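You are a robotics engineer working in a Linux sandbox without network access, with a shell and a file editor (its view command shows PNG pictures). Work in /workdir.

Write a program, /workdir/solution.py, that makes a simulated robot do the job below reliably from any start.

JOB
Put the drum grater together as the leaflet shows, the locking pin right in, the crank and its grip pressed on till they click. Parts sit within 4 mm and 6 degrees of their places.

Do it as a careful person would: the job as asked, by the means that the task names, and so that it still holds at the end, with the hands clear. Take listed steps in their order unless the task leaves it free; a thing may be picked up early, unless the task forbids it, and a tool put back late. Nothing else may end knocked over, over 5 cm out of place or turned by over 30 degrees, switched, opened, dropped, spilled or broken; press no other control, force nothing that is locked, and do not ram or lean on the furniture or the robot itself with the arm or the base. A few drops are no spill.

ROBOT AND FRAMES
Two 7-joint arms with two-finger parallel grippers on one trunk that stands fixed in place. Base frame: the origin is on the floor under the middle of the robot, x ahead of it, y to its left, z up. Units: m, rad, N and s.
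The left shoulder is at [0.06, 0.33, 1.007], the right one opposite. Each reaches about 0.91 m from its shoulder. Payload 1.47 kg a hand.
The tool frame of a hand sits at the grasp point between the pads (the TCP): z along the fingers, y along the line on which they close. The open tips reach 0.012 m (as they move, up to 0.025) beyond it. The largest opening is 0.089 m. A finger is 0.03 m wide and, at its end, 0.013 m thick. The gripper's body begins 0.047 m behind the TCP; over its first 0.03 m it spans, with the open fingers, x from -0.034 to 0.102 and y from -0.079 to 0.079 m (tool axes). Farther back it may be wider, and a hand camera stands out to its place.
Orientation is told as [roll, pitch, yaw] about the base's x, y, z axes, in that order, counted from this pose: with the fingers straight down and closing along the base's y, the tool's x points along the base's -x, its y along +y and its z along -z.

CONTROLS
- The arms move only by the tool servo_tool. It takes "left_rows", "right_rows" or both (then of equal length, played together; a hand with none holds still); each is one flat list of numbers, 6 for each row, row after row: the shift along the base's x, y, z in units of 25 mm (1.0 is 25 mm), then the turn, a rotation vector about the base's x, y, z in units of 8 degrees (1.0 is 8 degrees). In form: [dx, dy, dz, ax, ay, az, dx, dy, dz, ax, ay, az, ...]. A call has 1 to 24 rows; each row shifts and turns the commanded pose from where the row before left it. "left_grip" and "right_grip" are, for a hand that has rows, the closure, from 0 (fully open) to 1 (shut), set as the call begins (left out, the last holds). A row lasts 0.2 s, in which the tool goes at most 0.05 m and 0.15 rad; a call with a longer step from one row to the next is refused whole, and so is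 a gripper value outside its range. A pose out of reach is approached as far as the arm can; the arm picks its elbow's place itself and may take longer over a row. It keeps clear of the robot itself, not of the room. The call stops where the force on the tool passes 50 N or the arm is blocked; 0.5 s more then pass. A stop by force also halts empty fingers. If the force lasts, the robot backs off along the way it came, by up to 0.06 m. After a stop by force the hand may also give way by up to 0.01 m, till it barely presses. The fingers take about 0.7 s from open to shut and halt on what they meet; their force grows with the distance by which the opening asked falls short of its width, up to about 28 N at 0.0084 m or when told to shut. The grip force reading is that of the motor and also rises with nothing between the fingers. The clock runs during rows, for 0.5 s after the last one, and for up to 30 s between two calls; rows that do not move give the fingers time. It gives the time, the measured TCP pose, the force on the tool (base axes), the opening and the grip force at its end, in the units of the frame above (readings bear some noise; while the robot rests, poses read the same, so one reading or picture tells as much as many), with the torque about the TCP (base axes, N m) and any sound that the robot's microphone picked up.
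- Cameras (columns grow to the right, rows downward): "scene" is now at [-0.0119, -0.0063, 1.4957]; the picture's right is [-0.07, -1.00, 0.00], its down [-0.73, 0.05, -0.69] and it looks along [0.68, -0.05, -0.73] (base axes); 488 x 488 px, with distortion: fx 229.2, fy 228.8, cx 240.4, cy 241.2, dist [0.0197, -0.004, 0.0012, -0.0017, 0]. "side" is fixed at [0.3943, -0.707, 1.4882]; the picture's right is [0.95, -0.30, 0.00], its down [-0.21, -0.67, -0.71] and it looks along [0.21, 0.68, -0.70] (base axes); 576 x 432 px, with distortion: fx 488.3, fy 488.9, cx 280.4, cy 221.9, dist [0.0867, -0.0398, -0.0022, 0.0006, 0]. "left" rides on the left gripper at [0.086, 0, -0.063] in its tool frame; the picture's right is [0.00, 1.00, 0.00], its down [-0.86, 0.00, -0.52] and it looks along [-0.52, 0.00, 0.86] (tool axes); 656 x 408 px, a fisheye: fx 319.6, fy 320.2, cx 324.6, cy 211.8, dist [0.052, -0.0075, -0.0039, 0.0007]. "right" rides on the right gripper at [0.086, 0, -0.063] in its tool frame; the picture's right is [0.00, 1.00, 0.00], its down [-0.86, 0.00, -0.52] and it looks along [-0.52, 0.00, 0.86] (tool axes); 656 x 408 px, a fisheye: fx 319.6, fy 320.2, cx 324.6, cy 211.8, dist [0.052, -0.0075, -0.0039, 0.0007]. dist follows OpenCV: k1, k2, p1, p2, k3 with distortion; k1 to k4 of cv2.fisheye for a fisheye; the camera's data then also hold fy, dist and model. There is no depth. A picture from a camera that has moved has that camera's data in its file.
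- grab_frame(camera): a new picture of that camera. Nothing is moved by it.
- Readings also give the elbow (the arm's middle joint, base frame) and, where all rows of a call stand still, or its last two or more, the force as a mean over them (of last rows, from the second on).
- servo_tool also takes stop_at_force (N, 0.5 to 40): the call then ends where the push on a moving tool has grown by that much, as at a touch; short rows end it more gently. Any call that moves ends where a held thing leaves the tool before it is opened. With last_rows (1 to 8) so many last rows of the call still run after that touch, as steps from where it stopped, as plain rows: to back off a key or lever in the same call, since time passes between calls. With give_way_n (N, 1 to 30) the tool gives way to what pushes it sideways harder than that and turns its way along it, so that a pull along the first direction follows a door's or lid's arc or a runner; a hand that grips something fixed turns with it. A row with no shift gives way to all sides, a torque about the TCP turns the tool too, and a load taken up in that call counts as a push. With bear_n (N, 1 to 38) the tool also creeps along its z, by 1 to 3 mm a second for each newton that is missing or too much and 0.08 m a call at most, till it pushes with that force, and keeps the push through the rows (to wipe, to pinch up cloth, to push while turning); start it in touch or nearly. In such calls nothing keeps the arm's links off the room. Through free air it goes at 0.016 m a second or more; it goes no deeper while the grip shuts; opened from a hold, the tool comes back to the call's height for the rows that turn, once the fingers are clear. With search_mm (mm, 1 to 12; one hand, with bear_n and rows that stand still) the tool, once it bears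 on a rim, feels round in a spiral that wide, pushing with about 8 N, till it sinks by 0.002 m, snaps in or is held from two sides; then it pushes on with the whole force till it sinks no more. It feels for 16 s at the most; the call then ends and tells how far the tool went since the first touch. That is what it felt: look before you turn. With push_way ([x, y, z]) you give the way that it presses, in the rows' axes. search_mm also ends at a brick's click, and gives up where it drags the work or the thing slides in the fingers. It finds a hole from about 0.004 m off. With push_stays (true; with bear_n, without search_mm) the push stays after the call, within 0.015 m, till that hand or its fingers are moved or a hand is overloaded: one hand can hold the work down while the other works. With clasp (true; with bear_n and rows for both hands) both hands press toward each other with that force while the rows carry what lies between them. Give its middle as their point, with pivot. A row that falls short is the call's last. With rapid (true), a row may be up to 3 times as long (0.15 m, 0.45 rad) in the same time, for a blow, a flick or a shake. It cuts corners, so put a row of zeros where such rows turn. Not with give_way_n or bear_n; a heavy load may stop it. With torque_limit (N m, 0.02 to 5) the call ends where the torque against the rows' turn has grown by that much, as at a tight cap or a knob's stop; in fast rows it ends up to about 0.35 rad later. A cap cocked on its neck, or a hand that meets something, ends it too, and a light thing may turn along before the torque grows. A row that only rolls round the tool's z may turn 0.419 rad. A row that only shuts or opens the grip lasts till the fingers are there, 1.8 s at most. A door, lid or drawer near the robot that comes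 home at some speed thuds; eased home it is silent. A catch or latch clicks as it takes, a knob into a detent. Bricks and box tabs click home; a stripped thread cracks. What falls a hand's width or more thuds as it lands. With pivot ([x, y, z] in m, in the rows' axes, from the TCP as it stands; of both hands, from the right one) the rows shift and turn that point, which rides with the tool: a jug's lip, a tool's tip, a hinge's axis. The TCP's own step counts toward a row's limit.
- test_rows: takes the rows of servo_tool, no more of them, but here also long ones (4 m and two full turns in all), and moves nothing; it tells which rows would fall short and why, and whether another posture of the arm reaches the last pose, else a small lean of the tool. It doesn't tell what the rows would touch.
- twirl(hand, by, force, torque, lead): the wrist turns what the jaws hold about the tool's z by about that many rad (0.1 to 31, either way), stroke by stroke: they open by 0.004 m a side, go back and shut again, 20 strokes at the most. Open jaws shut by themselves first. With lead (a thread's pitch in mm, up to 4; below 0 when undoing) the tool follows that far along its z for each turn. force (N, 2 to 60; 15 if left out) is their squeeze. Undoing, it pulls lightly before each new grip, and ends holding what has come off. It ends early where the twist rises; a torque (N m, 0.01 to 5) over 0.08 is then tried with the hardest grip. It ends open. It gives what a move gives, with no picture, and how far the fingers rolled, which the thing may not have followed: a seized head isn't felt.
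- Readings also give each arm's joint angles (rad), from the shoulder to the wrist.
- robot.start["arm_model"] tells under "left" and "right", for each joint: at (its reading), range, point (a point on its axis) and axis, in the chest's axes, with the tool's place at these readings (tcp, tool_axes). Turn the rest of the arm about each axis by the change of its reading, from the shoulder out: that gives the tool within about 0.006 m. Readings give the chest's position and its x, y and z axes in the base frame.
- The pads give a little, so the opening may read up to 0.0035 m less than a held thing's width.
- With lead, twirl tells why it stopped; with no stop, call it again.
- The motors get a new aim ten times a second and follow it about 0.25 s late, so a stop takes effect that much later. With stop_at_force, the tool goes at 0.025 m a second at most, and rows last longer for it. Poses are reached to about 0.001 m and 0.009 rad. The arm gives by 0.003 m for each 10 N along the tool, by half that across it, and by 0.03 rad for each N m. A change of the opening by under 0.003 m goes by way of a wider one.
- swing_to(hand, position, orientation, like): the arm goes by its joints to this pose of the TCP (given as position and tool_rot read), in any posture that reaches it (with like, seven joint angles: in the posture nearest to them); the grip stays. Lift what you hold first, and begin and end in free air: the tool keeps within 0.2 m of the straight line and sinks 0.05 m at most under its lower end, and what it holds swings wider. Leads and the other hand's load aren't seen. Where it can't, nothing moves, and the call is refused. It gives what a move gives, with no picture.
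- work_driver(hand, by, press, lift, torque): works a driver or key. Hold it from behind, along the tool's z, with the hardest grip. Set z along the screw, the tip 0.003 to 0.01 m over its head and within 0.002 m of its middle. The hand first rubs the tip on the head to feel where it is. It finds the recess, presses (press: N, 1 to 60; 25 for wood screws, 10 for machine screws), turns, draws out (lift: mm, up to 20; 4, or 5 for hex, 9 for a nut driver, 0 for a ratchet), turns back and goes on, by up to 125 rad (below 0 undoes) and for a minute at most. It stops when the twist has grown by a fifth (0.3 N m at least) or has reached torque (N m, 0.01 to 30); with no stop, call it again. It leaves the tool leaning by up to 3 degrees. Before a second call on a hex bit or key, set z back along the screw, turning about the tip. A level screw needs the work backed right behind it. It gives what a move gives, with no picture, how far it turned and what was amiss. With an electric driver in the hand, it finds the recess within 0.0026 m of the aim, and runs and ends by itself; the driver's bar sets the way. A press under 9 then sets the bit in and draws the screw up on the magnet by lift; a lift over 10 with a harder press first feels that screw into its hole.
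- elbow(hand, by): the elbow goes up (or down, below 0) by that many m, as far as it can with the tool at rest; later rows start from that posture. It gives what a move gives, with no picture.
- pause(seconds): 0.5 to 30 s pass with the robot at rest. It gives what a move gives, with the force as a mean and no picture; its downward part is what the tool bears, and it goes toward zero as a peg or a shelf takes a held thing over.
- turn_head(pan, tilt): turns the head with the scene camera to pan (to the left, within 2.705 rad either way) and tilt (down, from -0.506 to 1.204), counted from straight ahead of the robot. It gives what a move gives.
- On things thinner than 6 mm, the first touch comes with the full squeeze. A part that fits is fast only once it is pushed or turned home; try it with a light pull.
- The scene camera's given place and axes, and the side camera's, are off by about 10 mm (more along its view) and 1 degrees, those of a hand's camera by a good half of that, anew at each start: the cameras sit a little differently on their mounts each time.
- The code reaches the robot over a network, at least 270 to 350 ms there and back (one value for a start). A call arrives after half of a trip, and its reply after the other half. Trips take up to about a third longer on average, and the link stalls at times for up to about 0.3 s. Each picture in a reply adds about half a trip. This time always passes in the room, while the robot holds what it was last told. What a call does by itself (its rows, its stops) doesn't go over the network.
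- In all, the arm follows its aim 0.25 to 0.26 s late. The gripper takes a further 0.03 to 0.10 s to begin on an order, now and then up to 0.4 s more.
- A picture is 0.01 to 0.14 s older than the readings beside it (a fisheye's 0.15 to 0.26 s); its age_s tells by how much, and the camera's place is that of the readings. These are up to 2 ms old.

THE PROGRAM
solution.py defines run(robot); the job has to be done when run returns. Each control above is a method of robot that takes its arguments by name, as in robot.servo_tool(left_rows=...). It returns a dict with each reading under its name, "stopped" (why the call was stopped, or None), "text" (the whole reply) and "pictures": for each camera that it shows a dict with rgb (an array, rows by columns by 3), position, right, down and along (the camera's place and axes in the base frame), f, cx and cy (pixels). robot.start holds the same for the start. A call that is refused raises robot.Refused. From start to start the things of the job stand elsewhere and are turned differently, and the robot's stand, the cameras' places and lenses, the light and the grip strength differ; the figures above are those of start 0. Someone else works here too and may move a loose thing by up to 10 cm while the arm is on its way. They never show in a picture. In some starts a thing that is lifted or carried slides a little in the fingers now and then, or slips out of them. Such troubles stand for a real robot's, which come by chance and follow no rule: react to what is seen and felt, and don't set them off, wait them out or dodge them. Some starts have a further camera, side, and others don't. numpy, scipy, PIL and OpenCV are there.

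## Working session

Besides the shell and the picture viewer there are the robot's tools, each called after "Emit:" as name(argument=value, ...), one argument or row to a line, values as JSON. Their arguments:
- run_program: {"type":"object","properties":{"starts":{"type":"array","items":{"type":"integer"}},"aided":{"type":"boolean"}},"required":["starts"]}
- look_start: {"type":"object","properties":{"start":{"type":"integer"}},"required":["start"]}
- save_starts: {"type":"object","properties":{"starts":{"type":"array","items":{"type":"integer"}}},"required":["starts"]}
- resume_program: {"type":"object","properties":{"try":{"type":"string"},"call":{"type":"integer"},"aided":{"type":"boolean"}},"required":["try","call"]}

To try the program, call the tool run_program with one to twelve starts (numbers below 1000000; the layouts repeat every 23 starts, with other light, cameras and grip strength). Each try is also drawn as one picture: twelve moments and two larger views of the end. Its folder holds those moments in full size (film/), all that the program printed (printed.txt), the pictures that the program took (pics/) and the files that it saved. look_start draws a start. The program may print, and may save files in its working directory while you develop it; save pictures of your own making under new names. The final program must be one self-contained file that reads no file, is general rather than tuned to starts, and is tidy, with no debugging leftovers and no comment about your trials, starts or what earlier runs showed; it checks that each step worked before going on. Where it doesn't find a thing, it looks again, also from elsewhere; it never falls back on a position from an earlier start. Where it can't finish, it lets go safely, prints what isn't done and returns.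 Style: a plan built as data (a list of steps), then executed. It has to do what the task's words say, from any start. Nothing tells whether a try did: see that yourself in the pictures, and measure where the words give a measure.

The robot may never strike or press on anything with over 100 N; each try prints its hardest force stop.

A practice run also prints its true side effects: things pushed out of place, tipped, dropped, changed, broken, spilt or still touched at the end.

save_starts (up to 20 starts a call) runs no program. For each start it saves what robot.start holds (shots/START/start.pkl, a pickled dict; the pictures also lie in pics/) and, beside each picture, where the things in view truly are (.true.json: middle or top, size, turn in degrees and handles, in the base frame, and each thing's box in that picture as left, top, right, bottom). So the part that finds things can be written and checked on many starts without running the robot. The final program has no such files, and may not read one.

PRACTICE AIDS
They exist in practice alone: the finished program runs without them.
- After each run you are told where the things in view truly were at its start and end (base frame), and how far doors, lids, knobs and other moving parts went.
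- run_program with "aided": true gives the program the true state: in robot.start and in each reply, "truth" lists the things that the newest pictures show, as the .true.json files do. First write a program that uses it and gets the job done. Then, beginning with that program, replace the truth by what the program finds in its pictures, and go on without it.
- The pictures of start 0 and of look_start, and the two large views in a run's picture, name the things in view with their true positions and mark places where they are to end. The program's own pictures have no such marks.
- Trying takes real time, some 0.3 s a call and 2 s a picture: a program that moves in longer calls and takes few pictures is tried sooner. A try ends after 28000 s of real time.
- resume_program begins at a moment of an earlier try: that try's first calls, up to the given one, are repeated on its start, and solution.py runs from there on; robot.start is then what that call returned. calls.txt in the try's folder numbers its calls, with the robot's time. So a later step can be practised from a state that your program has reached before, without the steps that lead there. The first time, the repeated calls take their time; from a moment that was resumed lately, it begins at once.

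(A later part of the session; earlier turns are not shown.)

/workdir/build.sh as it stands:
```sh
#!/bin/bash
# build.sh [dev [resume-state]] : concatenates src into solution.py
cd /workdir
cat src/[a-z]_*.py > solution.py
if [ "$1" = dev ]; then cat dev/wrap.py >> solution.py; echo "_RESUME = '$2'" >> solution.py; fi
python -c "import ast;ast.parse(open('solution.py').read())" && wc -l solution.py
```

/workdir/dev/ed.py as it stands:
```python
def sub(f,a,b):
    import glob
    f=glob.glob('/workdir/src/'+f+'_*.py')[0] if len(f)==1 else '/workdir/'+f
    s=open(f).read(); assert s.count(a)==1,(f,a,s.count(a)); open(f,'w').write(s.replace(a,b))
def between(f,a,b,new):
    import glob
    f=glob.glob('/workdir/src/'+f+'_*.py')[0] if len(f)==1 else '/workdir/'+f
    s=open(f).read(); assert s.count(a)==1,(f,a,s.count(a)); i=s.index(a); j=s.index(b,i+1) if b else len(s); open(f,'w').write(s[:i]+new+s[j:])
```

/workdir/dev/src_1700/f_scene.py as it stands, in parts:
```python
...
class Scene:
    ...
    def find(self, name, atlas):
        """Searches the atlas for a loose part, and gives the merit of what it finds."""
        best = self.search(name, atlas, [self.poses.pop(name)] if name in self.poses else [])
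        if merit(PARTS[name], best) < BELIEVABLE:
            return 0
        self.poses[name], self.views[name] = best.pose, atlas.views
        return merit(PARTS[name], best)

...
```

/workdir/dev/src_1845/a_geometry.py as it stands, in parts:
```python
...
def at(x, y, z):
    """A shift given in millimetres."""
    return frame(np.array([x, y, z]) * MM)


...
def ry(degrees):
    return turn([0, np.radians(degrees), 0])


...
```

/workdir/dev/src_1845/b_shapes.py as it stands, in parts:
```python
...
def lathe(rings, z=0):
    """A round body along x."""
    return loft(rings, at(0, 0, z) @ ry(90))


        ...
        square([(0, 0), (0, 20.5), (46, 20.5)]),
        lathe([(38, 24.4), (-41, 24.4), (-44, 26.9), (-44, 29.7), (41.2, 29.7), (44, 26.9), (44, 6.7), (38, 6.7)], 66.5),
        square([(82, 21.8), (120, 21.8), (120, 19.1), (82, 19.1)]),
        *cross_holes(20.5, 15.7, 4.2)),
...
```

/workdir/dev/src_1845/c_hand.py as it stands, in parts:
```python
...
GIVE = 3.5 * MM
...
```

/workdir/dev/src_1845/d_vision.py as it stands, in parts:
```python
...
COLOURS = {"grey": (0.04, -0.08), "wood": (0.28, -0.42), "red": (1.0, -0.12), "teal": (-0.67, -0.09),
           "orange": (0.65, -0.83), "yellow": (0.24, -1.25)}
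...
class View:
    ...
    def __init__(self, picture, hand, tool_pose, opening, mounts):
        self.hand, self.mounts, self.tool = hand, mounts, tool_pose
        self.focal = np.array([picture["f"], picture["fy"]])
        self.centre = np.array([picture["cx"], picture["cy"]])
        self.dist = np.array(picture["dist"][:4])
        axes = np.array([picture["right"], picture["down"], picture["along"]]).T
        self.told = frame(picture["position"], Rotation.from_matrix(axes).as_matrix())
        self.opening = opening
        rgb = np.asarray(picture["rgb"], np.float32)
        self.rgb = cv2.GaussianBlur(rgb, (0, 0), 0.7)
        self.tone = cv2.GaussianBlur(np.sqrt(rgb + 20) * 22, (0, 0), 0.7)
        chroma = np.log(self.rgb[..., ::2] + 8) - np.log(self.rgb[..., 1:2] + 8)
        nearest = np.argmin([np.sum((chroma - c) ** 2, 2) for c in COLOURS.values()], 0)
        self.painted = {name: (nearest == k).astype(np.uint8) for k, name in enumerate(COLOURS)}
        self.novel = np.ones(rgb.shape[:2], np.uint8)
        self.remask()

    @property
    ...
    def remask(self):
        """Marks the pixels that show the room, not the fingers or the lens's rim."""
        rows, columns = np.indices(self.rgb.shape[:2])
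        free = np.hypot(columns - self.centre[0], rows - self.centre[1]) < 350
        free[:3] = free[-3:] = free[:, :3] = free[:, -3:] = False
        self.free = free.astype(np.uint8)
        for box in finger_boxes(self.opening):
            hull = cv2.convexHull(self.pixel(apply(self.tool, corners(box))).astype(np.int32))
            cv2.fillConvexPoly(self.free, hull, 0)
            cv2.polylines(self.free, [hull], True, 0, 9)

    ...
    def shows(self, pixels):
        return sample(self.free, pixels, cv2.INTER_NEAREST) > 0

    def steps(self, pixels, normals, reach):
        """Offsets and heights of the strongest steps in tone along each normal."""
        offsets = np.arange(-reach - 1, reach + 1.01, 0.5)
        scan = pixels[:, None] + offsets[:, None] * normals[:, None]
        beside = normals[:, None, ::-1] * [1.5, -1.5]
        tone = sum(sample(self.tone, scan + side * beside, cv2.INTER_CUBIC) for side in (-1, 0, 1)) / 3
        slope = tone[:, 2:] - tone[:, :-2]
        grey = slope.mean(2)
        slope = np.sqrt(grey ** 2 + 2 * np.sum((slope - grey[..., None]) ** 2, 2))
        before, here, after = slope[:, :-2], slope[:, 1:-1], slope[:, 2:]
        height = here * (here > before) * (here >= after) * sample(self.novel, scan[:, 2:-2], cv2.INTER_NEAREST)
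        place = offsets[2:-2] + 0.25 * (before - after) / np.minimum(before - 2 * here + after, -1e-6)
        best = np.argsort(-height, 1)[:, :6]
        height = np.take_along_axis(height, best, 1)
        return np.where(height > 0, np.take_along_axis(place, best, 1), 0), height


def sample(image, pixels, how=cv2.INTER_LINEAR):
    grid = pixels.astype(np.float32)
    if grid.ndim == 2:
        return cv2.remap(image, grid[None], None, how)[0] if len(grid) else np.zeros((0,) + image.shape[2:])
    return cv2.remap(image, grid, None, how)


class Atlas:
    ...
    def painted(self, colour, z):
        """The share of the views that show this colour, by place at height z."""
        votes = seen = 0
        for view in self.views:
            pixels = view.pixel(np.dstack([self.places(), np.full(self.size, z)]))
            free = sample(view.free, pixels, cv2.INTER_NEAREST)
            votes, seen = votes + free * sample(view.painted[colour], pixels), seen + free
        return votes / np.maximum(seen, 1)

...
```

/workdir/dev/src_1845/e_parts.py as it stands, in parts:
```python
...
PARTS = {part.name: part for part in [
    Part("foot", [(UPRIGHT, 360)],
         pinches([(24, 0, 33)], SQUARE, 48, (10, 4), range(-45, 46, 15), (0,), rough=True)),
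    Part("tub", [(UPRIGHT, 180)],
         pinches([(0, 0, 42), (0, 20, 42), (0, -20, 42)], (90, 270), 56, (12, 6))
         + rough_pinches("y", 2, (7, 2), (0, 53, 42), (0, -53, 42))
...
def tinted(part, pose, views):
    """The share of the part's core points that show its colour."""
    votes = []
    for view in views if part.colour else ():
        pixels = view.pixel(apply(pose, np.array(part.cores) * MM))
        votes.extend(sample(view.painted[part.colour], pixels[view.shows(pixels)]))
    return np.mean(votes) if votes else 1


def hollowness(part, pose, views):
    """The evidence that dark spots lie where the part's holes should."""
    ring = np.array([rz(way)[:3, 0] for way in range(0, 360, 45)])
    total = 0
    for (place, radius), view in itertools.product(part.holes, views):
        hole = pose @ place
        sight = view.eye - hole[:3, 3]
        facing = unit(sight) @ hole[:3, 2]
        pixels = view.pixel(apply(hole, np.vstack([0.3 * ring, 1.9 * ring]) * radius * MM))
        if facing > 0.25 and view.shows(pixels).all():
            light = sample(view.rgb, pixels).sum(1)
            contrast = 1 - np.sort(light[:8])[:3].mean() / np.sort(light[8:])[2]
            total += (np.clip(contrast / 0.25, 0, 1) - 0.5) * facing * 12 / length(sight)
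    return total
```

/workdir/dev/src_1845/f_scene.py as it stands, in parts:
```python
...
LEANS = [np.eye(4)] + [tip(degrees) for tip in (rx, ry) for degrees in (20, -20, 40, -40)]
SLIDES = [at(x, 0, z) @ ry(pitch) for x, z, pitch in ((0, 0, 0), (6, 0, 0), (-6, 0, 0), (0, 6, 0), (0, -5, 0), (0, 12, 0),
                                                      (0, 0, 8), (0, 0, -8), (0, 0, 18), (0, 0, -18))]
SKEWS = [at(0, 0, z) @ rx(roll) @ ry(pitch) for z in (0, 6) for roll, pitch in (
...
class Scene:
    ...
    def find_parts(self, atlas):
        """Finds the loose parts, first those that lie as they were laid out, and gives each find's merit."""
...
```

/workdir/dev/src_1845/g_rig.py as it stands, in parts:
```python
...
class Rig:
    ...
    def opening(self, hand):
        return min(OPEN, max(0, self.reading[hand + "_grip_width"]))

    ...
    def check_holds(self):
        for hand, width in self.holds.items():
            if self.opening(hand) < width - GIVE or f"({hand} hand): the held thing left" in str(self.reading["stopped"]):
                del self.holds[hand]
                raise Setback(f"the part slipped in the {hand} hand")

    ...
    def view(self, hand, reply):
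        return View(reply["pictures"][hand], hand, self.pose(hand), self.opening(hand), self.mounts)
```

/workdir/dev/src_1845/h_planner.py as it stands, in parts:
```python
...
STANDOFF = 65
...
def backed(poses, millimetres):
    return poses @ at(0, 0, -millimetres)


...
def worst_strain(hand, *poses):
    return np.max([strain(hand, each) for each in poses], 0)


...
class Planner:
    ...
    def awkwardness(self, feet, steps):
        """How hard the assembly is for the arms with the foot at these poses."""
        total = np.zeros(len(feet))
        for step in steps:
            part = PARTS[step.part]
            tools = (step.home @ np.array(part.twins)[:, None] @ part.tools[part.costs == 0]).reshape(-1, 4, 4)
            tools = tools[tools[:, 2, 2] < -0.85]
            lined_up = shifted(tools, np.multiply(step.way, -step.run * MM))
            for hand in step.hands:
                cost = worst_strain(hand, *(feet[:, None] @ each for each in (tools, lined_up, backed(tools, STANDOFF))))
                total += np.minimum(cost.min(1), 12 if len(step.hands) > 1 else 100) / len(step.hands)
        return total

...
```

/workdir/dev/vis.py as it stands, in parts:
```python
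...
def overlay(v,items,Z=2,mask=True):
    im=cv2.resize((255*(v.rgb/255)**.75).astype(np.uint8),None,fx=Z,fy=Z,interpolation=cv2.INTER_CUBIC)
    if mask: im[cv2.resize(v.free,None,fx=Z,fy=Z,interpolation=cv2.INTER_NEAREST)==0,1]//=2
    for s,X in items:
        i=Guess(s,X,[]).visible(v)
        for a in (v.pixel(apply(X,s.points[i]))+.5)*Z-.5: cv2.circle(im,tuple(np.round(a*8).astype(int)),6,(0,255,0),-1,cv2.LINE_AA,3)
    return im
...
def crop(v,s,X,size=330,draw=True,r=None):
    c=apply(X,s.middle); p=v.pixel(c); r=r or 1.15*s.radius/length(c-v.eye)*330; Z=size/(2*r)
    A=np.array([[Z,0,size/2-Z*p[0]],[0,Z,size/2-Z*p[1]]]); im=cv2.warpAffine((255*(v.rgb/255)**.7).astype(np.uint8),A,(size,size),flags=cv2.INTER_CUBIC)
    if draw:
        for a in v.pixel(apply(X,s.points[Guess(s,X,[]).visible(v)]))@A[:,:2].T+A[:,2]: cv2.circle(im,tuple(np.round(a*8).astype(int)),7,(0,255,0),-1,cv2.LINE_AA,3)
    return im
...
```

```bash
cd /workdir/dev; cat > e1.py <<'EOF'
from ed import *
sub('d','''        self.rgb = cv2.GaussianBlur(rgb, (0, 0), 0.7)
        self.tone = cv2.GaussianBlur(np.sqrt(rgb + 20) * 22, (0, 0), 0.7)
        chroma = np.log(self.rgb[..., ::2] + 8) - np.log(self.rgb[..., 1:2] + 8)
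        nearest = np.argmin([np.sum((chroma - c) ** 2, 2) for c in COLOURS.values()], 0)
        self.painted = {name: (nearest == k).astype(np.uint8) for k, name in enumerate(COLOURS)}
        self.novel = np.ones(rgb.shape[:2], np.uint8)
''','''        self.tone = cv2.GaussianBlur(np.sqrt(rgb + 20) * 22, (0, 0), 0.7)
        rgb = cv2.GaussianBlur(rgb, (0, 0), 0.7)
        chroma = np.log(rgb[..., ::2] + 8) - np.log(rgb[..., 1:2] + 8)
        self.colours = np.argmin([np.sum((chroma - c) ** 2, 2) for c in COLOURS.values()], 0).astype(np.uint8)
        self.light = rgb.sum(2).astype(np.uint16)
        self.novel = np.ones_like(self.colours)
''')
sub('d','np.indices(self.rgb.shape[:2])','np.indices(self.light.shape)')
sub('d','''    def steps(self, pixels''','''    def painted(self, colour, pixels):
        return self.shows(pixels) & (sample(self.colours, pixels, cv2.INTER_NEAREST) == list(COLOURS).index(colour))

    def steps(self, pixels''')
sub('d','''            free = sample(view.free, pixels, cv2.INTER_NEAREST)
            votes, seen = votes + free * sample(view.painted[colour], pixels), seen + free
''','''            votes, seen = votes + view.painted(colour, pixels), seen + view.shows(pixels)
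''')
sub('e','votes.extend(sample(view.painted[part.colour], pixels[view.shows(pixels)]))','votes.extend(view.painted(part.colour, pixels)[view.shows(pixels)])')
sub('e','light = sample(view.rgb, pixels).sum(1)','light = sample(view.light, pixels) + 1.0')
sub('b','''        lathe([(38, 24.4), (-41, 24.4), (-44, 26.9), (-44, 29.7), (41.2, 29.7), (44, 26.9), (44, 6.7), (38, 6.7)], 66.5),''','''        lathe([(38, 24.4), (-41, 24.4), (-44, 26.9), (-44, 29.7), (41.2, 29.7), (44, 26.9), (44, 6.7), (38, 6.7)],
              66.5),''')
sub('f','''SLIDES = [at(x, 0, z) @ ry(pitch) for x, z, pitch in ((0, 0, 0), (6, 0, 0), (-6, 0, 0), (0, 6, 0), (0, -5, 0), (0, 12, 0),
                                                      (0, 0, 8), (0, 0, -8), (0, 0, 18), (0, 0, -18))]''','''SLIDES = ([at(x, 0, z) for x, z in ((0, 0), (6, 0), (-6, 0), (0, 6), (0, -5), (0, 12))]
          + [ry(pitch) for pitch in (8, -8, 18, -18)])''')
sub('g','''            if self.opening(hand) < width - GIVE or f"({hand} hand): the held thing left" in str(self.reading["stopped"]):
''','''            left = f"({hand} hand): the held thing left" in str(self.reading["stopped"])
            if left or self.opening(hand) < width - GIVE:
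''')
sub('h','''                cost = worst_strain(hand, *(feet[:, None] @ each for each in (tools, lined_up, backed(tools, STANDOFF))))
''','''                cost = worst_strain(hand, *(feet[:, None] @ way for way in (tools, lined_up, backed(tools, STANDOFF))))
''')
sub('dev/vis.py',"im=cv2.resize((255*(v.rgb/255)**.75)","im=cv2.resize((255*(np.clip((v.tone/22)**2-20,0,255)/255)**.75)")
sub('dev/vis.py',"cv2.warpAffine((255*(v.rgb/255)**.7)","cv2.warpAffine((255*(np.clip((v.tone/22)**2-20,0,255)/255)**.7)")
EOF
python e1.py; cd ..; echo "{}" > dev/drops.txt; ./build.sh; cat dev/t14.py; cat dev/vis.py | head -20
```

```text
2147 solution.py
from vis import *
def err(n,P,x):
    part=PARTS.get(n); tw=part.twins if part else HALF_TURNS
    b=min((x@t for t in tw),key=lambda y:apart(P,y)[1]); return (P-b)[:3,3]*1e3,apart(P,b)[1]
if __name__=='__main__':
  for s in map(int,sys.argv[1:]):
    L=loadlog(s); M,V=getviews(L); X=truths(L); t=time.time(); S=Scene(M); S.take_in(V); A=S.atlas(V); out=[]
    for n in PARTS:
        if n!='foot' and not S.find(n,A): out.append('MISSING '+n)
    S.calibrate(V)
    for n in PARTS:
        if n in S.poses:
            e,a=err(n,S.poses[n],X[n]); out.append(f'{n[:3]} {e[0]:.1f} {e[1]:.1f}'+(f' z{e[2]:.1f}' if abs(e[2])>1.2 else '')+(f' A{a:.0f}' if a>2.5 else ''))
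    h=[hollowness(PARTS[n],S.poses[n],V)-hollowness(PARTS[n],S.poses[n]@PARTS[n].doubles[0],V) for n in ('column','grip') if n in S.poses]
    print(s,f'{time.time()-t:.0f}s','|'.join(out),np.round(h),flush=True); pickle.dump((S.poses,S.footprints,S.cradles,M),open(f'/tmp/scene{s}.pkl','wb'))
import sys,pickle,glob,time
for f in sorted(glob.glob('/workdir/src/[a-i]_*.py')): exec(compile(open(f).read(),f,'exec'))
np.set_printoptions(precision=1,suppress=True,linewidth=170)
def loadlog(s): return pickle.load(open(glob.glob(f'/workdir/runs/0[12][90]_start{s}/log.pkl')[0],'rb'))
def truths(L):
    T={t['name']:t for l in L for t in l['truth']}; X={}
    for name,t in T.items():
        n=name.split()[-1]; c=np.array(t['centre'])
        if n=='pin': X[n]=frame(c)@rz(t['yaw']+90)
        elif n=='drum': X[n]=frame(c)@rz(T['drum tray']['yaw'])
        elif n=='grip': X[n]=frame(c)@rz(T['crank tray']['yaw'])
        elif n=='crank': X[n]=frame(c)@rz(t['yaw']-90)@rx(90)
        elif n=='tray': X[name]=frame([c[0],c[1],0.74])@rz(t['yaw'])
        elif n in SHAPES: X[n]=frame([c[0],c[1],t['foot_top_z'][0]])@rz(t['yaw'])
    return X
def getviews(L):
    M={h:np.eye(4) for h in HANDS}
    return M,[View(l['pic'],l['hand'],l['tool'],l['w'],M) for l in L]
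def shp(n): return SHAPES[n.split()[-1]]
def overlay(v,items,Z=2,mask=True):
```

```bash
cd /workdir/dev; sed -i "s/^    for n in PARTS:\n        if n!='foot' and not S.find.*//" t14.py; python - <<'EOF'
s=open('t14.py').read()
s=s.replace("""    for n in PARTS:
        if n!='foot' and not S.find(n,A): out.append('MISSING '+n)
""","""    m=S.find_parts(A); out+=['MISSING '+n for n in m if n not in S.poses]; out.append('min %.2f'%min(m.values()))
""")
open('t14.py','w').write(s)
EOF
export OMP_NUM_THREADS=1 OPENBLAS_NUM_THREADS=1; (timeout 550 python t14.py 23 24 25 26 27 28 > /tmp/a.txt 2>&1 &  timeout 550 python t14.py 29 30 31 32 33 34 > /tmp/b.txt 2>&1; wait); cat /tmp/a.txt /tmp/b.txt
```

```text
23 41s min 0.67|foo 0.8 0.4|tub 1.3 0.1|col 0.6 0.2|hou 1.0 1.2|pin 1.5 0.1|dru -0.1 0.5|cra 0.1 0.7|gri 0.1 -0.6|hop 0.8 0.1|pus 0.1 -0.3 [61. 21.]
24 40s min 0.64|foo 0.5 0.6|tub 0.5 -0.4|col 0.5 -0.6|hou 0.3 0.1|pin 1.0 -0.6|dru 0.5 0.1|cra 1.2 0.6|gri 1.0 1.2|hop 1.0 1.2|pus 0.4 0.2 [18. 12.]
25 37s min 0.58|foo -0.1 0.9|tub -1.2 0.4|col -0.6 0.2|hou -1.1 -0.4|pin 0.3 0.9|dru -0.3 0.6|cra -0.4 0.6|gri -1.2 0.5|hop -0.7 0.2|pus -1.0 0.3 [32.  6.]
26 37s min 0.63|foo 0.2 -0.9|tub -0.5 0.0|col -0.3 0.2|hou -1.4 -0.3|pin -0.3 1.3 A3|dru -0.8 0.1|cra -0.7 0.1|gri -0.6 -0.0|hop -1.0 -0.1|pus -1.0 0.1 [37.  5.]
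27 38s min 0.61|foo 1.1 -1.1|tub 0.6 -0.9|col 0.5 -0.7|hou 0.3 -0.3|pin 0.9 -0.2|dru -0.2 -0.2|cra 1.7 -0.1|gri 1.1 -1.2|hop 1.0 -0.6|pus 1.4 -0.7 [30. 12.]
28 29s min 0.54|foo 0.7 -0.4|tub -0.1 -0.6|col 1.0 -0.6|hou 0.6 -0.2|pin 1.5 -1.0|dru 0.2 -1.0|cra 1.1 -0.8|gri 0.5 -0.4|hop 0.5 -0.3|pus 0.9 -0.3 [62. 19.]
29 37s min 0.68|foo 1.5 -0.1|tub -0.0 0.7|col 0.5 0.8|hou 1.0 0.5|pin 0.9 0.6|dru -0.2 0.3|cra 0.8 0.4|gri 0.9 0.4|hop 1.8 -0.3|pus 0.8 0.1 [52. 25.]
30 39s min 0.60|foo 1.5 0.7|tub 0.9 0.4|col 1.1 0.2|hou 1.2 0.7|pin 1.4 1.2|dru 0.9 -0.2|cra 1.6 1.0|gri 1.5 0.9|hop 1.3 0.8|pus 0.8 0.5 [54.  0.]
31 39s min 0.58|foo 0.0 -1.5|tub -0.0 -0.1|col -0.6 -0.5|hou 0.7 -1.7|pin -0.4 -0.4|dru -1.5 -0.7|cra 0.4 -0.8|gri 0.2 -1.4|hop 0.1 -1.6|pus 0.3 -1.8 [29. 16.]
32 38s min 0.69|foo 0.8 0.4|tub 0.1 0.4|col 0.6 0.1|hou 0.8 0.2|pin 0.9 0.9|dru -0.1 0.2|cra 0.0 1.1|gri 0.5 0.5|hop 0.1 0.3|pus 0.6 0.8 [41. 15.]
33 36s min 0.63|foo -0.7 0.7|tub -0.0 0.3|col -0.4 -0.4|hou 0.1 0.1|pin 0.9 1.3|dru 0.3 0.5|cra 0.4 1.0|gri -0.4 1.0|hop -0.0 0.9|pus -0.4 1.0 [44. 13.]
34 33s min 0.59|foo 0.8 -0.4|tub -0.7 -0.2|col 0.4 -0.6|hou 1.1 -0.8|pin 1.6 -0.7|dru 0.7 -0.5|cra 1.7 -0.1|gri 1.8 -0.2|hop 0.7 0.1|pus 0.6 0.2 [9. 9.]
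```

```bash
cd /workdir; ./build.sh dev
```

```text
2310 solution.py
```

Emit:
run_program(
  starts=[83,84,85,86,87],
  aided=true,
)

```text
start 83: the program ran to its end; ended at 758 s after 360 calls; force stops 0; side effects: none; picture: runs/033_start83/film.png
truly, at the start (base frame, m): grater foot middle [0.669, -0.046, 0.762], turned -80.0 degrees; catch tub middle [0.718, 0.12, 0.765], turned 80.0 degrees; grater column middle [0.574, 0.324, 0.792], turned 101.0 degrees; grater housing middle [0.783, -0.41, 0.804], turned 62.0 degrees; locking pin middle [0.559, 0.217, 0.752], turned -89.0 degrees; grater drum middle [0.635, 0.298, 0.767], turned 59.0 degrees; feed hopper middle [0.825, -0.074, 0.757], turned 34.0 degrees; food pusher middle [0.498, -0.084, 0.781], turned 61.0 degrees; grater crank middle [0.561, -0.331, 0.756], turned 10.0 degrees; crank grip middle [0.557, -0.43, 0.756], turned 104.0 degrees; drum tray middle [0.65, 0.293, 0.746], turned -89.0 degrees
truly, at the end (base frame, m): grater foot middle [0.611, -0.035, 0.762], turned -92.0 degrees; catch tub middle [0.612, 0.023, 0.781], turned 88.0 degrees; grater column middle [0.61, -0.06, 0.804], turned 88.0 degrees; grater housing middle [0.61, -0.058, 0.88], turned -92.0 degrees; locking pin middle [0.594, -0.058, 0.835], turned -91.0 degrees; grater drum middle [0.61, -0.057, 0.885], turned 178.0 degrees; feed hopper middle [0.611, -0.059, 0.944], turned 88.0 degrees; food pusher middle [0.611, -0.059, 0.949], turned 89.0 degrees; grater crank middle [0.61, -0.128, 0.854], turned -3.0 degrees; crank grip middle [0.612, -0.148, 0.823], turned -2.0 degrees; crank tray middle [0.66, -0.351, 0.746], turned -80.0 degrees; drum tray middle [0.65, 0.293, 0.746],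 turned -89.0 degrees
The grater is put together.

start 84: the program ran to its end; ended at 1088 s after 545 calls; force stops 0; side effects: none; picture: runs/033_start84/film.png
truly, at the start (base frame, m): grater foot middle [0.729, 0.124, 0.762], turned -38.0 degrees; catch tub middle [0.756, 0.353, 0.769], turned -177.0 degrees; grater column middle [0.537, 0.018, 0.788], turned -74.0 degrees; grater housing middle [0.795, -0.056, 0.8], turned 15.0 degrees; locking pin middle [0.587, 0.309, 0.752], turned -89.0 degrees; grater drum middle [0.663, 0.39, 0.767], turned 89.0 degrees; feed hopper middle [0.825, -0.231, 0.761], turned -54.0 degrees; food pusher middle [0.733, -0.322, 0.785], turned -177.0 degrees; grater crank middle [0.601, -0.177, 0.756], turned 0.0 degrees; crank grip middle [0.58, -0.274, 0.756], turned 90.0 degrees; crank tray middle [0.695, -0.214, 0.746], turned -90.0 degrees; drum tray middle [0.678, 0.385, 0.746], turned -89.0 degrees
truly, at the end (base frame, m): grater foot middle [0.634, 0.051, 0.762], turned -85.0 degrees; catch tub middle [0.628, 0.107, 0.781], turned 95.0 degrees; grater column middle [0.636, 0.026, 0.804], turned -84.0 degrees; grater housing middle [0.637, 0.027, 0.88], turned -84.0 degrees; locking pin middle [0.621, 0.024, 0.835], turned -86.0 degrees; grater drum middle [0.636, 0.028, 0.885], turned -174.0 degrees; feed hopper middle [0.637, 0.026, 0.944], turned 96.0 degrees; food pusher middle [0.639, 0.025, 0.949], turned -174.0 degrees; grater crank middle [0.645, -0.042, 0.854], turned 3.0 degrees; crank grip middle [0.649, -0.062, 0.823], turned -174.0 degrees; drum tray middle [0.678, 0.384, 0.746], turned -89.0 degrees; crank tray middle [0.695, -0.214, 0.746], turned -90.0 degrees
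Setback with the housing: the part slipped in the right hand
Setback with the grip: the grip does not sit right
The grater is put together.

start 85: the program ran to its end; ended at 770 s after 370 calls; force stops 0; side effects: none; picture: runs/033_start85/film.png
truly, at the start (base frame, m): grater foot middle [0.717, 0.124, 0.762], turned 12.0 degrees; catch tub middle [0.724, 0.411, 0.769], turned -175.0 degrees; grater column middle [0.501, 0.118, 0.788], turned -63.0 degrees; grater housing middle [0.729, -0.045, 0.8], turned -24.0 degrees; locking pin middle [0.527, 0.334, 0.752], turned -90.0 degrees; grater drum middle [0.605, 0.414, 0.767], turned 89.0 degrees; feed hopper middle [0.606, -0.293, 0.761], turned 102.0 degrees; food pusher middle [0.695, -0.284, 0.785], turned -50.0 degrees; grater crank middle [0.483, -0.205, 0.756], turned 2.0 degrees; crank grip middle [0.465, -0.303, 0.756], turned 92.0 degrees; crank tray middle [0.578, -0.239, 0.746], turned -88.0 degrees; drum tray middle [0.62, 0.408, 0.746], turned -90.0 degrees
truly, at the end (base frame, m): grater foot middle [0.557, 0.025, 0.762], turned -85.0 degrees; catch tub middle [0.553, 0.083, 0.781], turned 95.0 degrees; grater column middle [0.56, 0.0, 0.804], turned -85.0 degrees; grater housing middle [0.56, 0.002, 0.88], turned -85.0 degrees; locking pin middle [0.544, 0.0, 0.835], turned -85.0 degrees; grater drum middle [0.56, 0.003, 0.885], turned -175.0 degrees; feed hopper middle [0.56, 0.001, 0.944], turned 95.0 degrees; food pusher middle [0.559, 0.0, 0.949], turned 5.0 degrees; grater crank middle [0.566, -0.068, 0.854], turned -78.0 degrees; crank grip middle [0.568, -0.088, 0.823], turned 5.0 degrees; drum tray middle [0.62, 0.407, 0.746], turned -90.0 degrees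; crank tray middle [0.578, -0.239, 0.746], turned -88.0 degrees; red napkin middle [0.566, -0.747, 0.762]
The grater is put together.

start 86: the program ran to its end; ended at 783 s after 391 calls; force stops 0; side effects: none; picture: runs/033_start86/film.png
truly, at the start (base frame, m): grater foot middle [0.519, 0.039, 0.762], turned -169.0 degrees; catch tub middle [0.731, 0.124, 0.765], turned 138.0 degrees; grater column middle [0.403, 0.413, 0.788], turned -2.0 degrees; grater housing middle [0.759, -0.155, 0.804], turned -170.0 degrees; locking pin middle [0.495, 0.273, 0.752], turned -91.0 degrees; grater drum middle [0.574, 0.352, 0.767], turned 83.0 degrees; feed hopper middle [0.754, -0.02, 0.757], turned 109.0 degrees; food pusher middle [0.411, -0.107, 0.781], turned 122.0 degrees; grater crank middle [0.523, -0.2, 0.756], turned 2.0 degrees; crank grip middle [0.506, -0.298, 0.756], turned 99.0 degrees; crank tray middle [0.618, -0.233, 0.746], turned -88.0 degrees; drum tray middle [0.589, 0.346, 0.746], turned -91.0 degrees
truly, at the end (base frame, m): grater foot middle [0.519, 0.039, 0.762], turned -94.0 degrees; catch tub middle [0.524, 0.097, 0.781], turned 87.0 degrees; grater column middle [0.518, 0.015, 0.804], turned -94.0 degrees; grater housing middle [0.519, 0.015, 0.88], turned -93.0 degrees; locking pin middle [0.502, 0.016, 0.835], turned 83.0 degrees; grater drum middle [0.519, 0.017, 0.885], turned 177.0 degrees; feed hopper middle [0.518, 0.015, 0.944], turned 87.0 degrees; food pusher middle [0.518, 0.015, 0.949], turned 87.0 degrees; grater crank middle [0.514, -0.054, 0.854], turned -170.0 degrees; crank grip middle [0.513, -0.074, 0.823], turned -4.0 degrees; drum tray middle [0.589, 0.346, 0.746], turned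 -91.0 degrees; crank tray middle [0.618, -0.233, 0.746], turned -88.0 degrees
The grater is put together.

start 87: the program ran to its end; ended at 668 s after 332 calls; force stops 0; side effects: none; picture: runs/033_start87/film.png
truly, at the start (base frame, m): grater foot middle [0.474, -0.067, 0.762], turned -89.0 degrees; catch tub middle [0.766, -0.009, 0.765], turned -63.0 degrees; grater column middle [0.544, 0.081, 0.788], turned -92.0 degrees; grater housing middle [0.603, -0.198, 0.8], turned 70.0 degrees; locking pin middle [0.515, 0.153, 0.752], turned -87.0 degrees; grater drum middle [0.587, 0.238, 0.767], turned 88.0 degrees; feed hopper middle [0.772, -0.149, 0.757], turned 122.0 degrees; food pusher middle [0.628, -0.323, 0.785], turned -132.0 degrees; grater crank middle [0.501, -0.327, 0.756], turned 0.0 degrees; crank grip middle [0.48, -0.424, 0.756], turned 89.0 degrees; drum tray middle [0.603, 0.234, 0.746], turned -87.0 degrees; crank tray middle [0.595, -0.364, 0.746], turned -90.0 degrees
truly, at the end (base frame, m): grater foot middle [0.474, -0.067, 0.762], turned -89.0 degrees; catch tub middle [0.473, -0.008, 0.781], turned -89.0 degrees; grater column middle [0.474, -0.091, 0.804], turned -89.0 degrees; grater housing middle [0.474, -0.091, 0.88], turned -89.0 degrees; locking pin middle [0.458, -0.092, 0.835], turned -88.0 degrees; grater drum middle [0.474, -0.089, 0.885], turned -180.0 degrees; feed hopper middle [0.474, -0.091, 0.944], turned 90.0 degrees; food pusher middle [0.476, -0.091, 0.949], turned -90.0 degrees; grater crank middle [0.475, -0.16, 0.854], turned -144.0 degrees; crank grip middle [0.475, -0.181, 0.823], turned 0.0 degrees; crank tray middle [0.595, -0.364, 0.746], turned -90.0 degrees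; drum tray middle [0.602, 0.234, 0.746], turned -87.0 degrees
The grater is put together.
```

```bash
cd /workdir; dev/S 033 | cut -c1-250; for s in 83 84 85 86 87; do echo == $s; dev/L 033_start$s | grep "sight_part" | tail -7 | cut -c1-120; done; ls runs/033_start84
```

```text
== 033_start83 360   757s E | The grater is put together.;
== 033_start84 545  1088s E | Setback with the housing: the part slipped in the right hand;Setback with the grip: the grip does not sit right;The grater is put together.;
147 296s . servo rx15 p[ 715.2 -116.2 1012. ] F[-0.2 2.3 0.4] w0.1 stopped in row 8 (right hand): the held thing left the tool
== 033_start85 370   770s E | The grater is put together.;
== 033_start86 391   782s E | The grater is put together.;
== 033_start87 332   668s E | The grater is put together.;
== 83
336 694s sight_part pusher -> off4.2 merit0.77 est[-0.6 0.8 4. ] true[-0. 0.8 -0. ] tilt0
357 729s sight_part tub -> off0.6 merit0.67 est[ 0.5 -0.4 0.1] true[ 0. -1. 0.] tilt0
357 729s sight_part pin -> off1.4 merit0.70 est[-0. -1.3 -0.5] true[-0.4 -1.2 -0.5] tilt92
357 729s sight_part drum -> off2.8 merit0.58 est[-2.7 0.3 -0.7] true[-2. -0.2 -0.6] tilt90
357 729s sight_part crank -> off2.1 merit0.39 est[-2.1 2. 0.1] true[-2.1 2.2 -0.3] tilt90
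357 729s sight_part grip -> off0.6 merit0.62 est[-2. 4.2 0.7] true[-2.5 4.9 -0.3] tilt90
357 729s sight_part hopper -> off0.6 merit0.71 est[ 0.5 0.1 -0.3] true[-0. 0.8 -0. ] tilt0
== 84
520 1028s sight_part pusher -> off2.8 merit0.73 est[0.7 2.1 1.6] true[ 2.3 2.7 -0. ] tilt4
543 1066s sight_part tub -> off1.5 merit0.69 est[ 1. -0.8 0.7] true[ 1.7 -1.1 0. ] tilt0
543 1066s sight_part pin -> off1.0 merit0.70 est[-0.3 -0.8 0.4] true[ 1.8 -0.3 -0.5] tilt92
543 1066s sight_part drum -> off1.3 merit0.60 est[-1.2 -0.1 -0.6] true[-0.9 -0. -0.6] tilt90
543 1066s sight_part crank -> off3.1 merit0.47 est[-3. 1.7 0.3] true[-1.5 2.9 -0.3] tilt90
543 1066s sight_part grip -> off0.5 merit0.66 est[-2.8 3.6 0.9] true[-1.5 5.1 -0.3] tilt90
543 1066s sight_part hopper -> off0.8 merit0.68 est[0.5 0.5 0.4] true[ 1.2 0.8 -0. ] tilt0
== 85
347 707s sight_part pusher -> off4.3 merit0.72 est[-0.3 -0.8 4.2] true[ 1.1 -0.2 -0. ] tilt2
367 742s sight_part tub -> off0.4 merit0.66 est[0.2 0. 0.3] true[-0.1 1.1 0. ] tilt0
367 742s sight_part pin -> off1.0 merit0.67 est[-0.7 -0.6 -0.3] true[-0.2 -0.1 -0.5] tilt92
367 742s sight_part drum -> off3.1 merit0.62 est[-3.1 0.2 -0.1] true[-1.8 1.1 -0.6] tilt90
367 742s sight_part crank -> off3.1 merit0.47 est[-3. 0.3 0.1] true[-1.7 0.9 -0.3] tilt90
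367 742s sight_part grip -> off0.8 merit0.65 est[-2.6 0.4 0.9] true[-1.9 1.1 -0.3] tilt90
367 742s sight_part hopper -> off0.4 merit0.74 est[0.1 0.2 0.4] true[ 0.2 0.9 -0. ] tilt0
== 86
368 722s sight_part pusher -> off2.2 merit0.63 est[-0.1 0.1 2.2] true[ 0. 0.7 -0. ] tilt2
389 756s sight_part tub -> off0.7 merit0.61 est[ 0.7 -0. 0. ] true[-0.2 0.9 0. ] tilt0
389 756s sight_part pin -> off0.9 merit0.70 est[ 0.2 -0.8 -0. ] true[ 0.1 -0.4 -0.5] tilt92
389 756s sight_part drum -> off2.9 merit0.57 est[-2.6 0.5 -1.1] true[-2.1 1.5 -0.6] tilt90
389 756s sight_part crank -> off2.6 merit0.51 est[-2.5 -0.1 0.4] true[-2. 1.5 -0.3] tilt90
389 756s sight_part grip -> off0.3 merit0.61 est[-2.4 -0.4 0.7] true[-2.3 1.9 -0.3] tilt90
389 756s sight_part hopper -> off0.3 merit0.60 est[ 0. -0.3 -0. ] true[ 0. 0.7 -0. ] tilt0
== 87
309 609s sight_part pusher -> off2.7 merit0.78 est[-0.5 1.2 2.4] true[0. 1.6 0. ] tilt2
330 646s sight_part tub -> off0.8 merit0.72 est[-0.6 -0.4 -0.4] true[-1. 0. 0.] tilt0
330 646s sight_part pin -> off1.5 merit0.73 est[ 1. -1.1 -0.4] true[ 0.7 -1.4 -0.5] tilt92
330 646s sight_part drum -> off2.7 merit0.58 est[-2.7 0.1 -0.1] true[-2. -0.4 -0.6] tilt90
330 646s sight_part crank -> off1.7 merit0.48 est[-1.6 -0.1 -0. ] true[-2.1 -0.6 -0.3] tilt90
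330 646s sight_part grip -> off0.3 merit0.65 est[-1.2 -0.2 0. ] true[-1.4 -1. -0.3] tilt90
330 646s sight_part hopper -> off0.8 merit0.67 est[ 0.7 -0.3 0. ] true[-0. -0.4 0. ] tilt0
arms.txt
calls.txt
film
film.png
log.txt
pics
printed.txt
solution.py
state_0_rfoot.pkl
state_110_ihousin.pkl
state_147_rhousin.pkl
state_183_ihousin.pkl
state_230_ipin.pkl
state_265_idrum.pkl
state_297_icrank.pkl
state_29_sfoot.pkl
state_344_igrip.pkl
state_383_rgrip.pkl
state_467_ihopper.pkl
state_497_ipusher.pkl
state_520_clast l.pkl
state_61_itub.pkl
state_85_icolumn.pkl
views00.pkl
views01.pkl
views02.pkl
```

```bash
cd /workdir; dev/L 033_start84 | sed -n '/insert grip/,/insert hopper/p' | grep -v "elbow" | cut -c1-170 | head -150
```

```text
344 666s insert grip
344 666s next_move grip -> 
344 666s approach 
346 684s . servo rx15 p[ 604.5 -321.6 841.6] F[-0.4 0.2 0.2] w37.2 T[ 2. -1. -1.] 
348 686s in_place grip -> True score0.70 seen84 err[ 1.1 1.8 -0.3] yaw0.8 up[ 0. 0. 10.] tilt90 
348 686s confirm grip -> True err[ 1. 1. -0.3] yaw0.4 up[ 0. -0. 10.] tilt90 
348 686s take 
348 686s reach_down right 
349 690s . servo rx14 p[ 604.1 -318.5 775.7] F[ 0. -0.3 0. ] w37.2 sf7 
351 692s in_place grip -> True score0.65 seen88 err[ 1. 2.1 -0.3] yaw0.2 up[ 0. -0. 10.] tilt90 
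352 693s . servo rx1 p[ 604.2 -319.4 775.9] F[-0.6 -0.1 0.7] w23.1 T[ 2. -1. 0.] 
353 695s . servo rx3 p[ 603.4 -318.7 796.7] F[-0.6 -0.2 0. ] w23.1 T[2. 1. 2.] 
353 695s carry 
355 698s . servo rx9 p[ 699.6 -119.5 935.4] F[ 0.1 -0.6 0.5] w23.1 T[ 2. -3. 1.] 
356 700s . servo rx4 p[698.2 -95.2 933.7] F[ 0.1 0.6 -0.2] w23.1 T[1. 2. 1.] sf10 
356 700s line_up grip
358 701s fit_held grip -> score0.56 d[-2. -0.1 -0.2] r[0. 0.1 0.1] err[0. 2.4 0.4] yaw-0.7 up[-0.1 2.9 9.6] tilt91 
358 701s sight_seat grip -> d[ 0. 0.3 -0.5] foot err[0.4 0.8 0.8] yaw-0.1 up[-0. -0. 10.] tilt0 
358 701s home_in grip right 
359 706s . servo rx16 p[696.1 -56.4 932.7] F[ 0.5 -0.8 -0.8] w23.1 T[-4. 4. -3.] sf7 
360 708s . servo rx2 p[694.7 -54.2 933.5] F[-0.1 -0.1 0.2] w23.1 T[ 2. 0. -1.] sf7 
361 709s . servo rx2 p[694.1 -52. 932.9] F[ 1.7 -1.6 -0.5] w23.1 T[-1. -1. 1.] sf7 
362 710s . servo rx2 p[694.6 -50.9 932.5] F[ 0.5 -0.3 0.2] w23.1 T[-2. -3. 2.] sf7 
363 712s . servo rx2 p[693.9 -47.9 933. ] F[ 1.3 -0.9 -0.5] w23.1 T[-1. 0. 1.] sf7 
364 714s . servo rx2 p[694.1 -46.4 932.1] F[ 1.2 -1.4 0.3] w23.1 T[-3. -5. -6.] sf7 
365 715s . servo rx2 p[693.7 -45.4 932.2] F[ 1. -2.9 0. ] w23.1 T[-24. 0. 16.] sf7 heard: snap
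365 715s hang_crank right
366 721s . servo rx24 p[697.5 -51. 875.8] F[ 1.1 -3.9 5.4] w23.1 T[12. 24. 16.] sf12 
367 726s . servo rx20 p[652.2 -56. 846.7] F[11.9 -0.6 2.8] w23.1 T[ 1. 51. -41.] sf12 
367 726s release right
368 727s . servo rx2 p[654.2 -56. 846.3] F[10.3 -2.2 0.9] w23.1 
369 728s . servo rx2 p[656.8 -55.9 845.7] F[ 9.5 -0.8 0.1] w23.1 
370 729s . servo rx2 p[657.8 -55.5 845.5] F[ 5.1 -1.7 0.7] w23.1 
371 730s . servo rx1 p[658.1 -55.5 845.5] F[ 4.6 -0.9 0.6] w23.1 
372 733s . servo rx1 p[658.6 -55.7 845.7] F[ 0.9 -0.5 0.4] w29.7 
373 735s . servo rx7 p[659.8 -57.2 908.4] F[-0.2 0.6 0.3] w29.7 
375 736s sight_part grip -> off5.6 merit0.60 est[-5.4 5. -0.4] true[-4.5 5.4 0.7] tilt90
375 736s inspect grip -> False
375 736s side_views grip right
377 740s . servo rx7 p[642.3 -74.9 935.1] F[ 0.7 0.4 -0.4] w88.8 T[-2. 2. 5.] 
381 745s . servo rx9 p[649.7 -74.6 937.1] F[ 0.5 -0.2 0.6] w88.8 T[-1. 2. -3.] 
383 746s sight_part grip -> off6.3 merit0.64 est[-4.9 5.9 1.2] true[-4.5 5.4 0.7] tilt90
383 746s inspect grip -> False
383 746s SETBACK the grip does not sit right
383 746s review grip
383 746s let_go
383 746s survey 
387 754s . servo lx21 p[464.4 205.9 987.3] F[-0.1 -0.4 0. ] w88.8 rx21 p[ 462.9 -206.4 986.2] F[-0.8 -0.6 -0.4] w88.8 
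394 762s . servo lx7 p[ 646.1 221.9 1001.9] F[ 0.3 -0.7 0.4] w88.8 rx7 p[ 649. -220. 1000.5] F[-0.8 0.8 -0.6] w88.8 
400 768s . servo lx11 p[723.4 301.9 975.2] F[-0.3 0.1 0.2] w88.8 rx11 p[ 722. -306. 976.8] F[ 0.2 -0.3 1. ] w88.8 
406 774s . servo lx8 p[637.3 506.9 973.2] F[ 0.4 0.4 -0.6] w88.8 rx8 p[ 637.3 -506.4 977.1] F[-0.1 0.9 -0.5] w88.8 
414 782s . servo lx8 p[489.3 330. 985.4] F[-0.8 -0.9 -0.1] w88.8 rx8 p[ 484.7 -332.4 981.3] F[ 0.3 0.3 -0.5] w88.8 
417 784s find_parts -> 
 grip 0.44 err[ 0.8 0.5 -0.2] yaw0.6 up[-0.2 -0. 10. ] tilt90 
417 784s side_views grip left right
420 819s . servo rx6 p[ 466.1 -407.4 1008.1] F[ 0.6 -0.6 -0.7] w88.8 T[-1. 0. 2.] 
423 825s . servo lx15 p[633.3 129.6 938.2] F[-0.2 -0.1 0. ] w88.8 T[ 3. 0. -1.] 
427 830s . servo lx9 p[623.6 128.6 934.5] F[0.5 0.2 0.5] w88.8 T[ 0. -1. 1.] 
431 837s . servo lx19 p[ 467.3 412.6 1008. ] F[ 0.2 -0.6 0.3] w88.8 T[ 2. -2. 1.] 
433 842s . servo rx19 p[645.3 -73.3 937. ] F[-0.8 0.4 0.4] w88.8 T[-1. -1. -2.] 
437 847s . servo rx9 p[648.8 -75.4 937.3] F[0.1 0.3 0.3] w88.8 T[-1. -2. 0.] 
439 848s sight_part crank -> off6.2 merit0.40 est[-5.5 2.9 1.5] true[-4.6 2.1 -0.3] tilt90
439 848s inspect crank 0 -> True
439 848s sight_part grip -> off0.6 merit0.66 est[-5.5 5.9 2.3] true[-4.5 5.4 0.7] tilt90
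439 848s inspect grip 0.44 -> True
439 848s press drum right in
442 869s . servo rx14 p[ 462.3 -410.3 1010.7] F[-0.8 -0.4 -0.7] w88.8 
445 875s . servo lx16 p[628.3 131.7 959.2] F[ 0.2 0. -0.2] w88.8 
447 876s sight_seat drum right in -> d[-0.2 -0.2 -0. ] foot err[0.6 0.1 0.8] yaw-0.6 up[ 0. -0. 10.] tilt0 
448 879s . servo lx1 p[628.1 131.8 958.7] F[ 0.2 1. -0.8] w0.0 
448 879s home_in drum right in left 
449 884s . servo lx24 p[629.9 112.9 919.8] F[0. 0.4 0.2] w0.0 sf5 
450 886s . servo lx4 p[629.5 108.6 920. ] F[-0.5 0.1 -0.4] w0.0 sf5 
451 887s . servo lx2 p[629.5 106.8 919.2] F[0.1 0.4 0.4] w0.0 sf5 
452 889s . servo lx2 p[629.7 104.8 919.9] F[ 0.1 -0.6 1.1] w0.0 sf5 
453 890s . servo lx2 p[630.9 102.8 920. ] F[-0.4 0.8 0.5] w0.0 sf5 
454 891s . servo lx2 p[630.1 101.4 919.8] F[-0.4 2.2 1.3] w0.0 sf5 
455 892s . servo lx2 p[630.2 100.4 920.3] F[-1.1 2.5 2.1] w0.0 sf5 
456 894s . servo lx2 p[630.9 100. 920. ] F[-1.1 5.5 2.1] w0.0 sf5 
457 896s . servo lx9 p[627.8 132.9 919.8] F[ 0.4 0.5 -0.6] w0.0 
457 896s press pin right in
459 903s . servo lx24 p[577.2 68.2 995.8] F[ 0.2 0.9 -1. ] w88.8 
460 908s . servo lx21 p[539.5 19.8 891.3] F[-0.6 0.5 -0.1] w88.8 
462 909s sight_seat pin right in -> d[ 0.8 1.8 -0. ] foot err[-1.4 -1.9 0.8] yaw-2.2 up[ 0. -0. 10.] tilt0 
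463 911s . servo lx1 p[539.7 20.1 891.6] F[-0.1 0. -1.2] w0.0 
463 911s home_in pin right in left 
464 917s . servo lx24 p[561.1 20.6 851.6] F[-1.5 0.2 0.5] w0.0 sf5 
465 918s . servo lx2 p[562.1 20.3 851.1] F[-2.3 0. 1.2] w0.0 sf5 
466 920s . servo lx2 p[562.8 20.4 851.7] F[-5.3 0.1 1.9] w0.0 sf5 
467 922s . servo lx7 p[539.5 20.1 851.2] F[-0.3 0.2 -0.1] w0.0 
467 922s insert hopper
```

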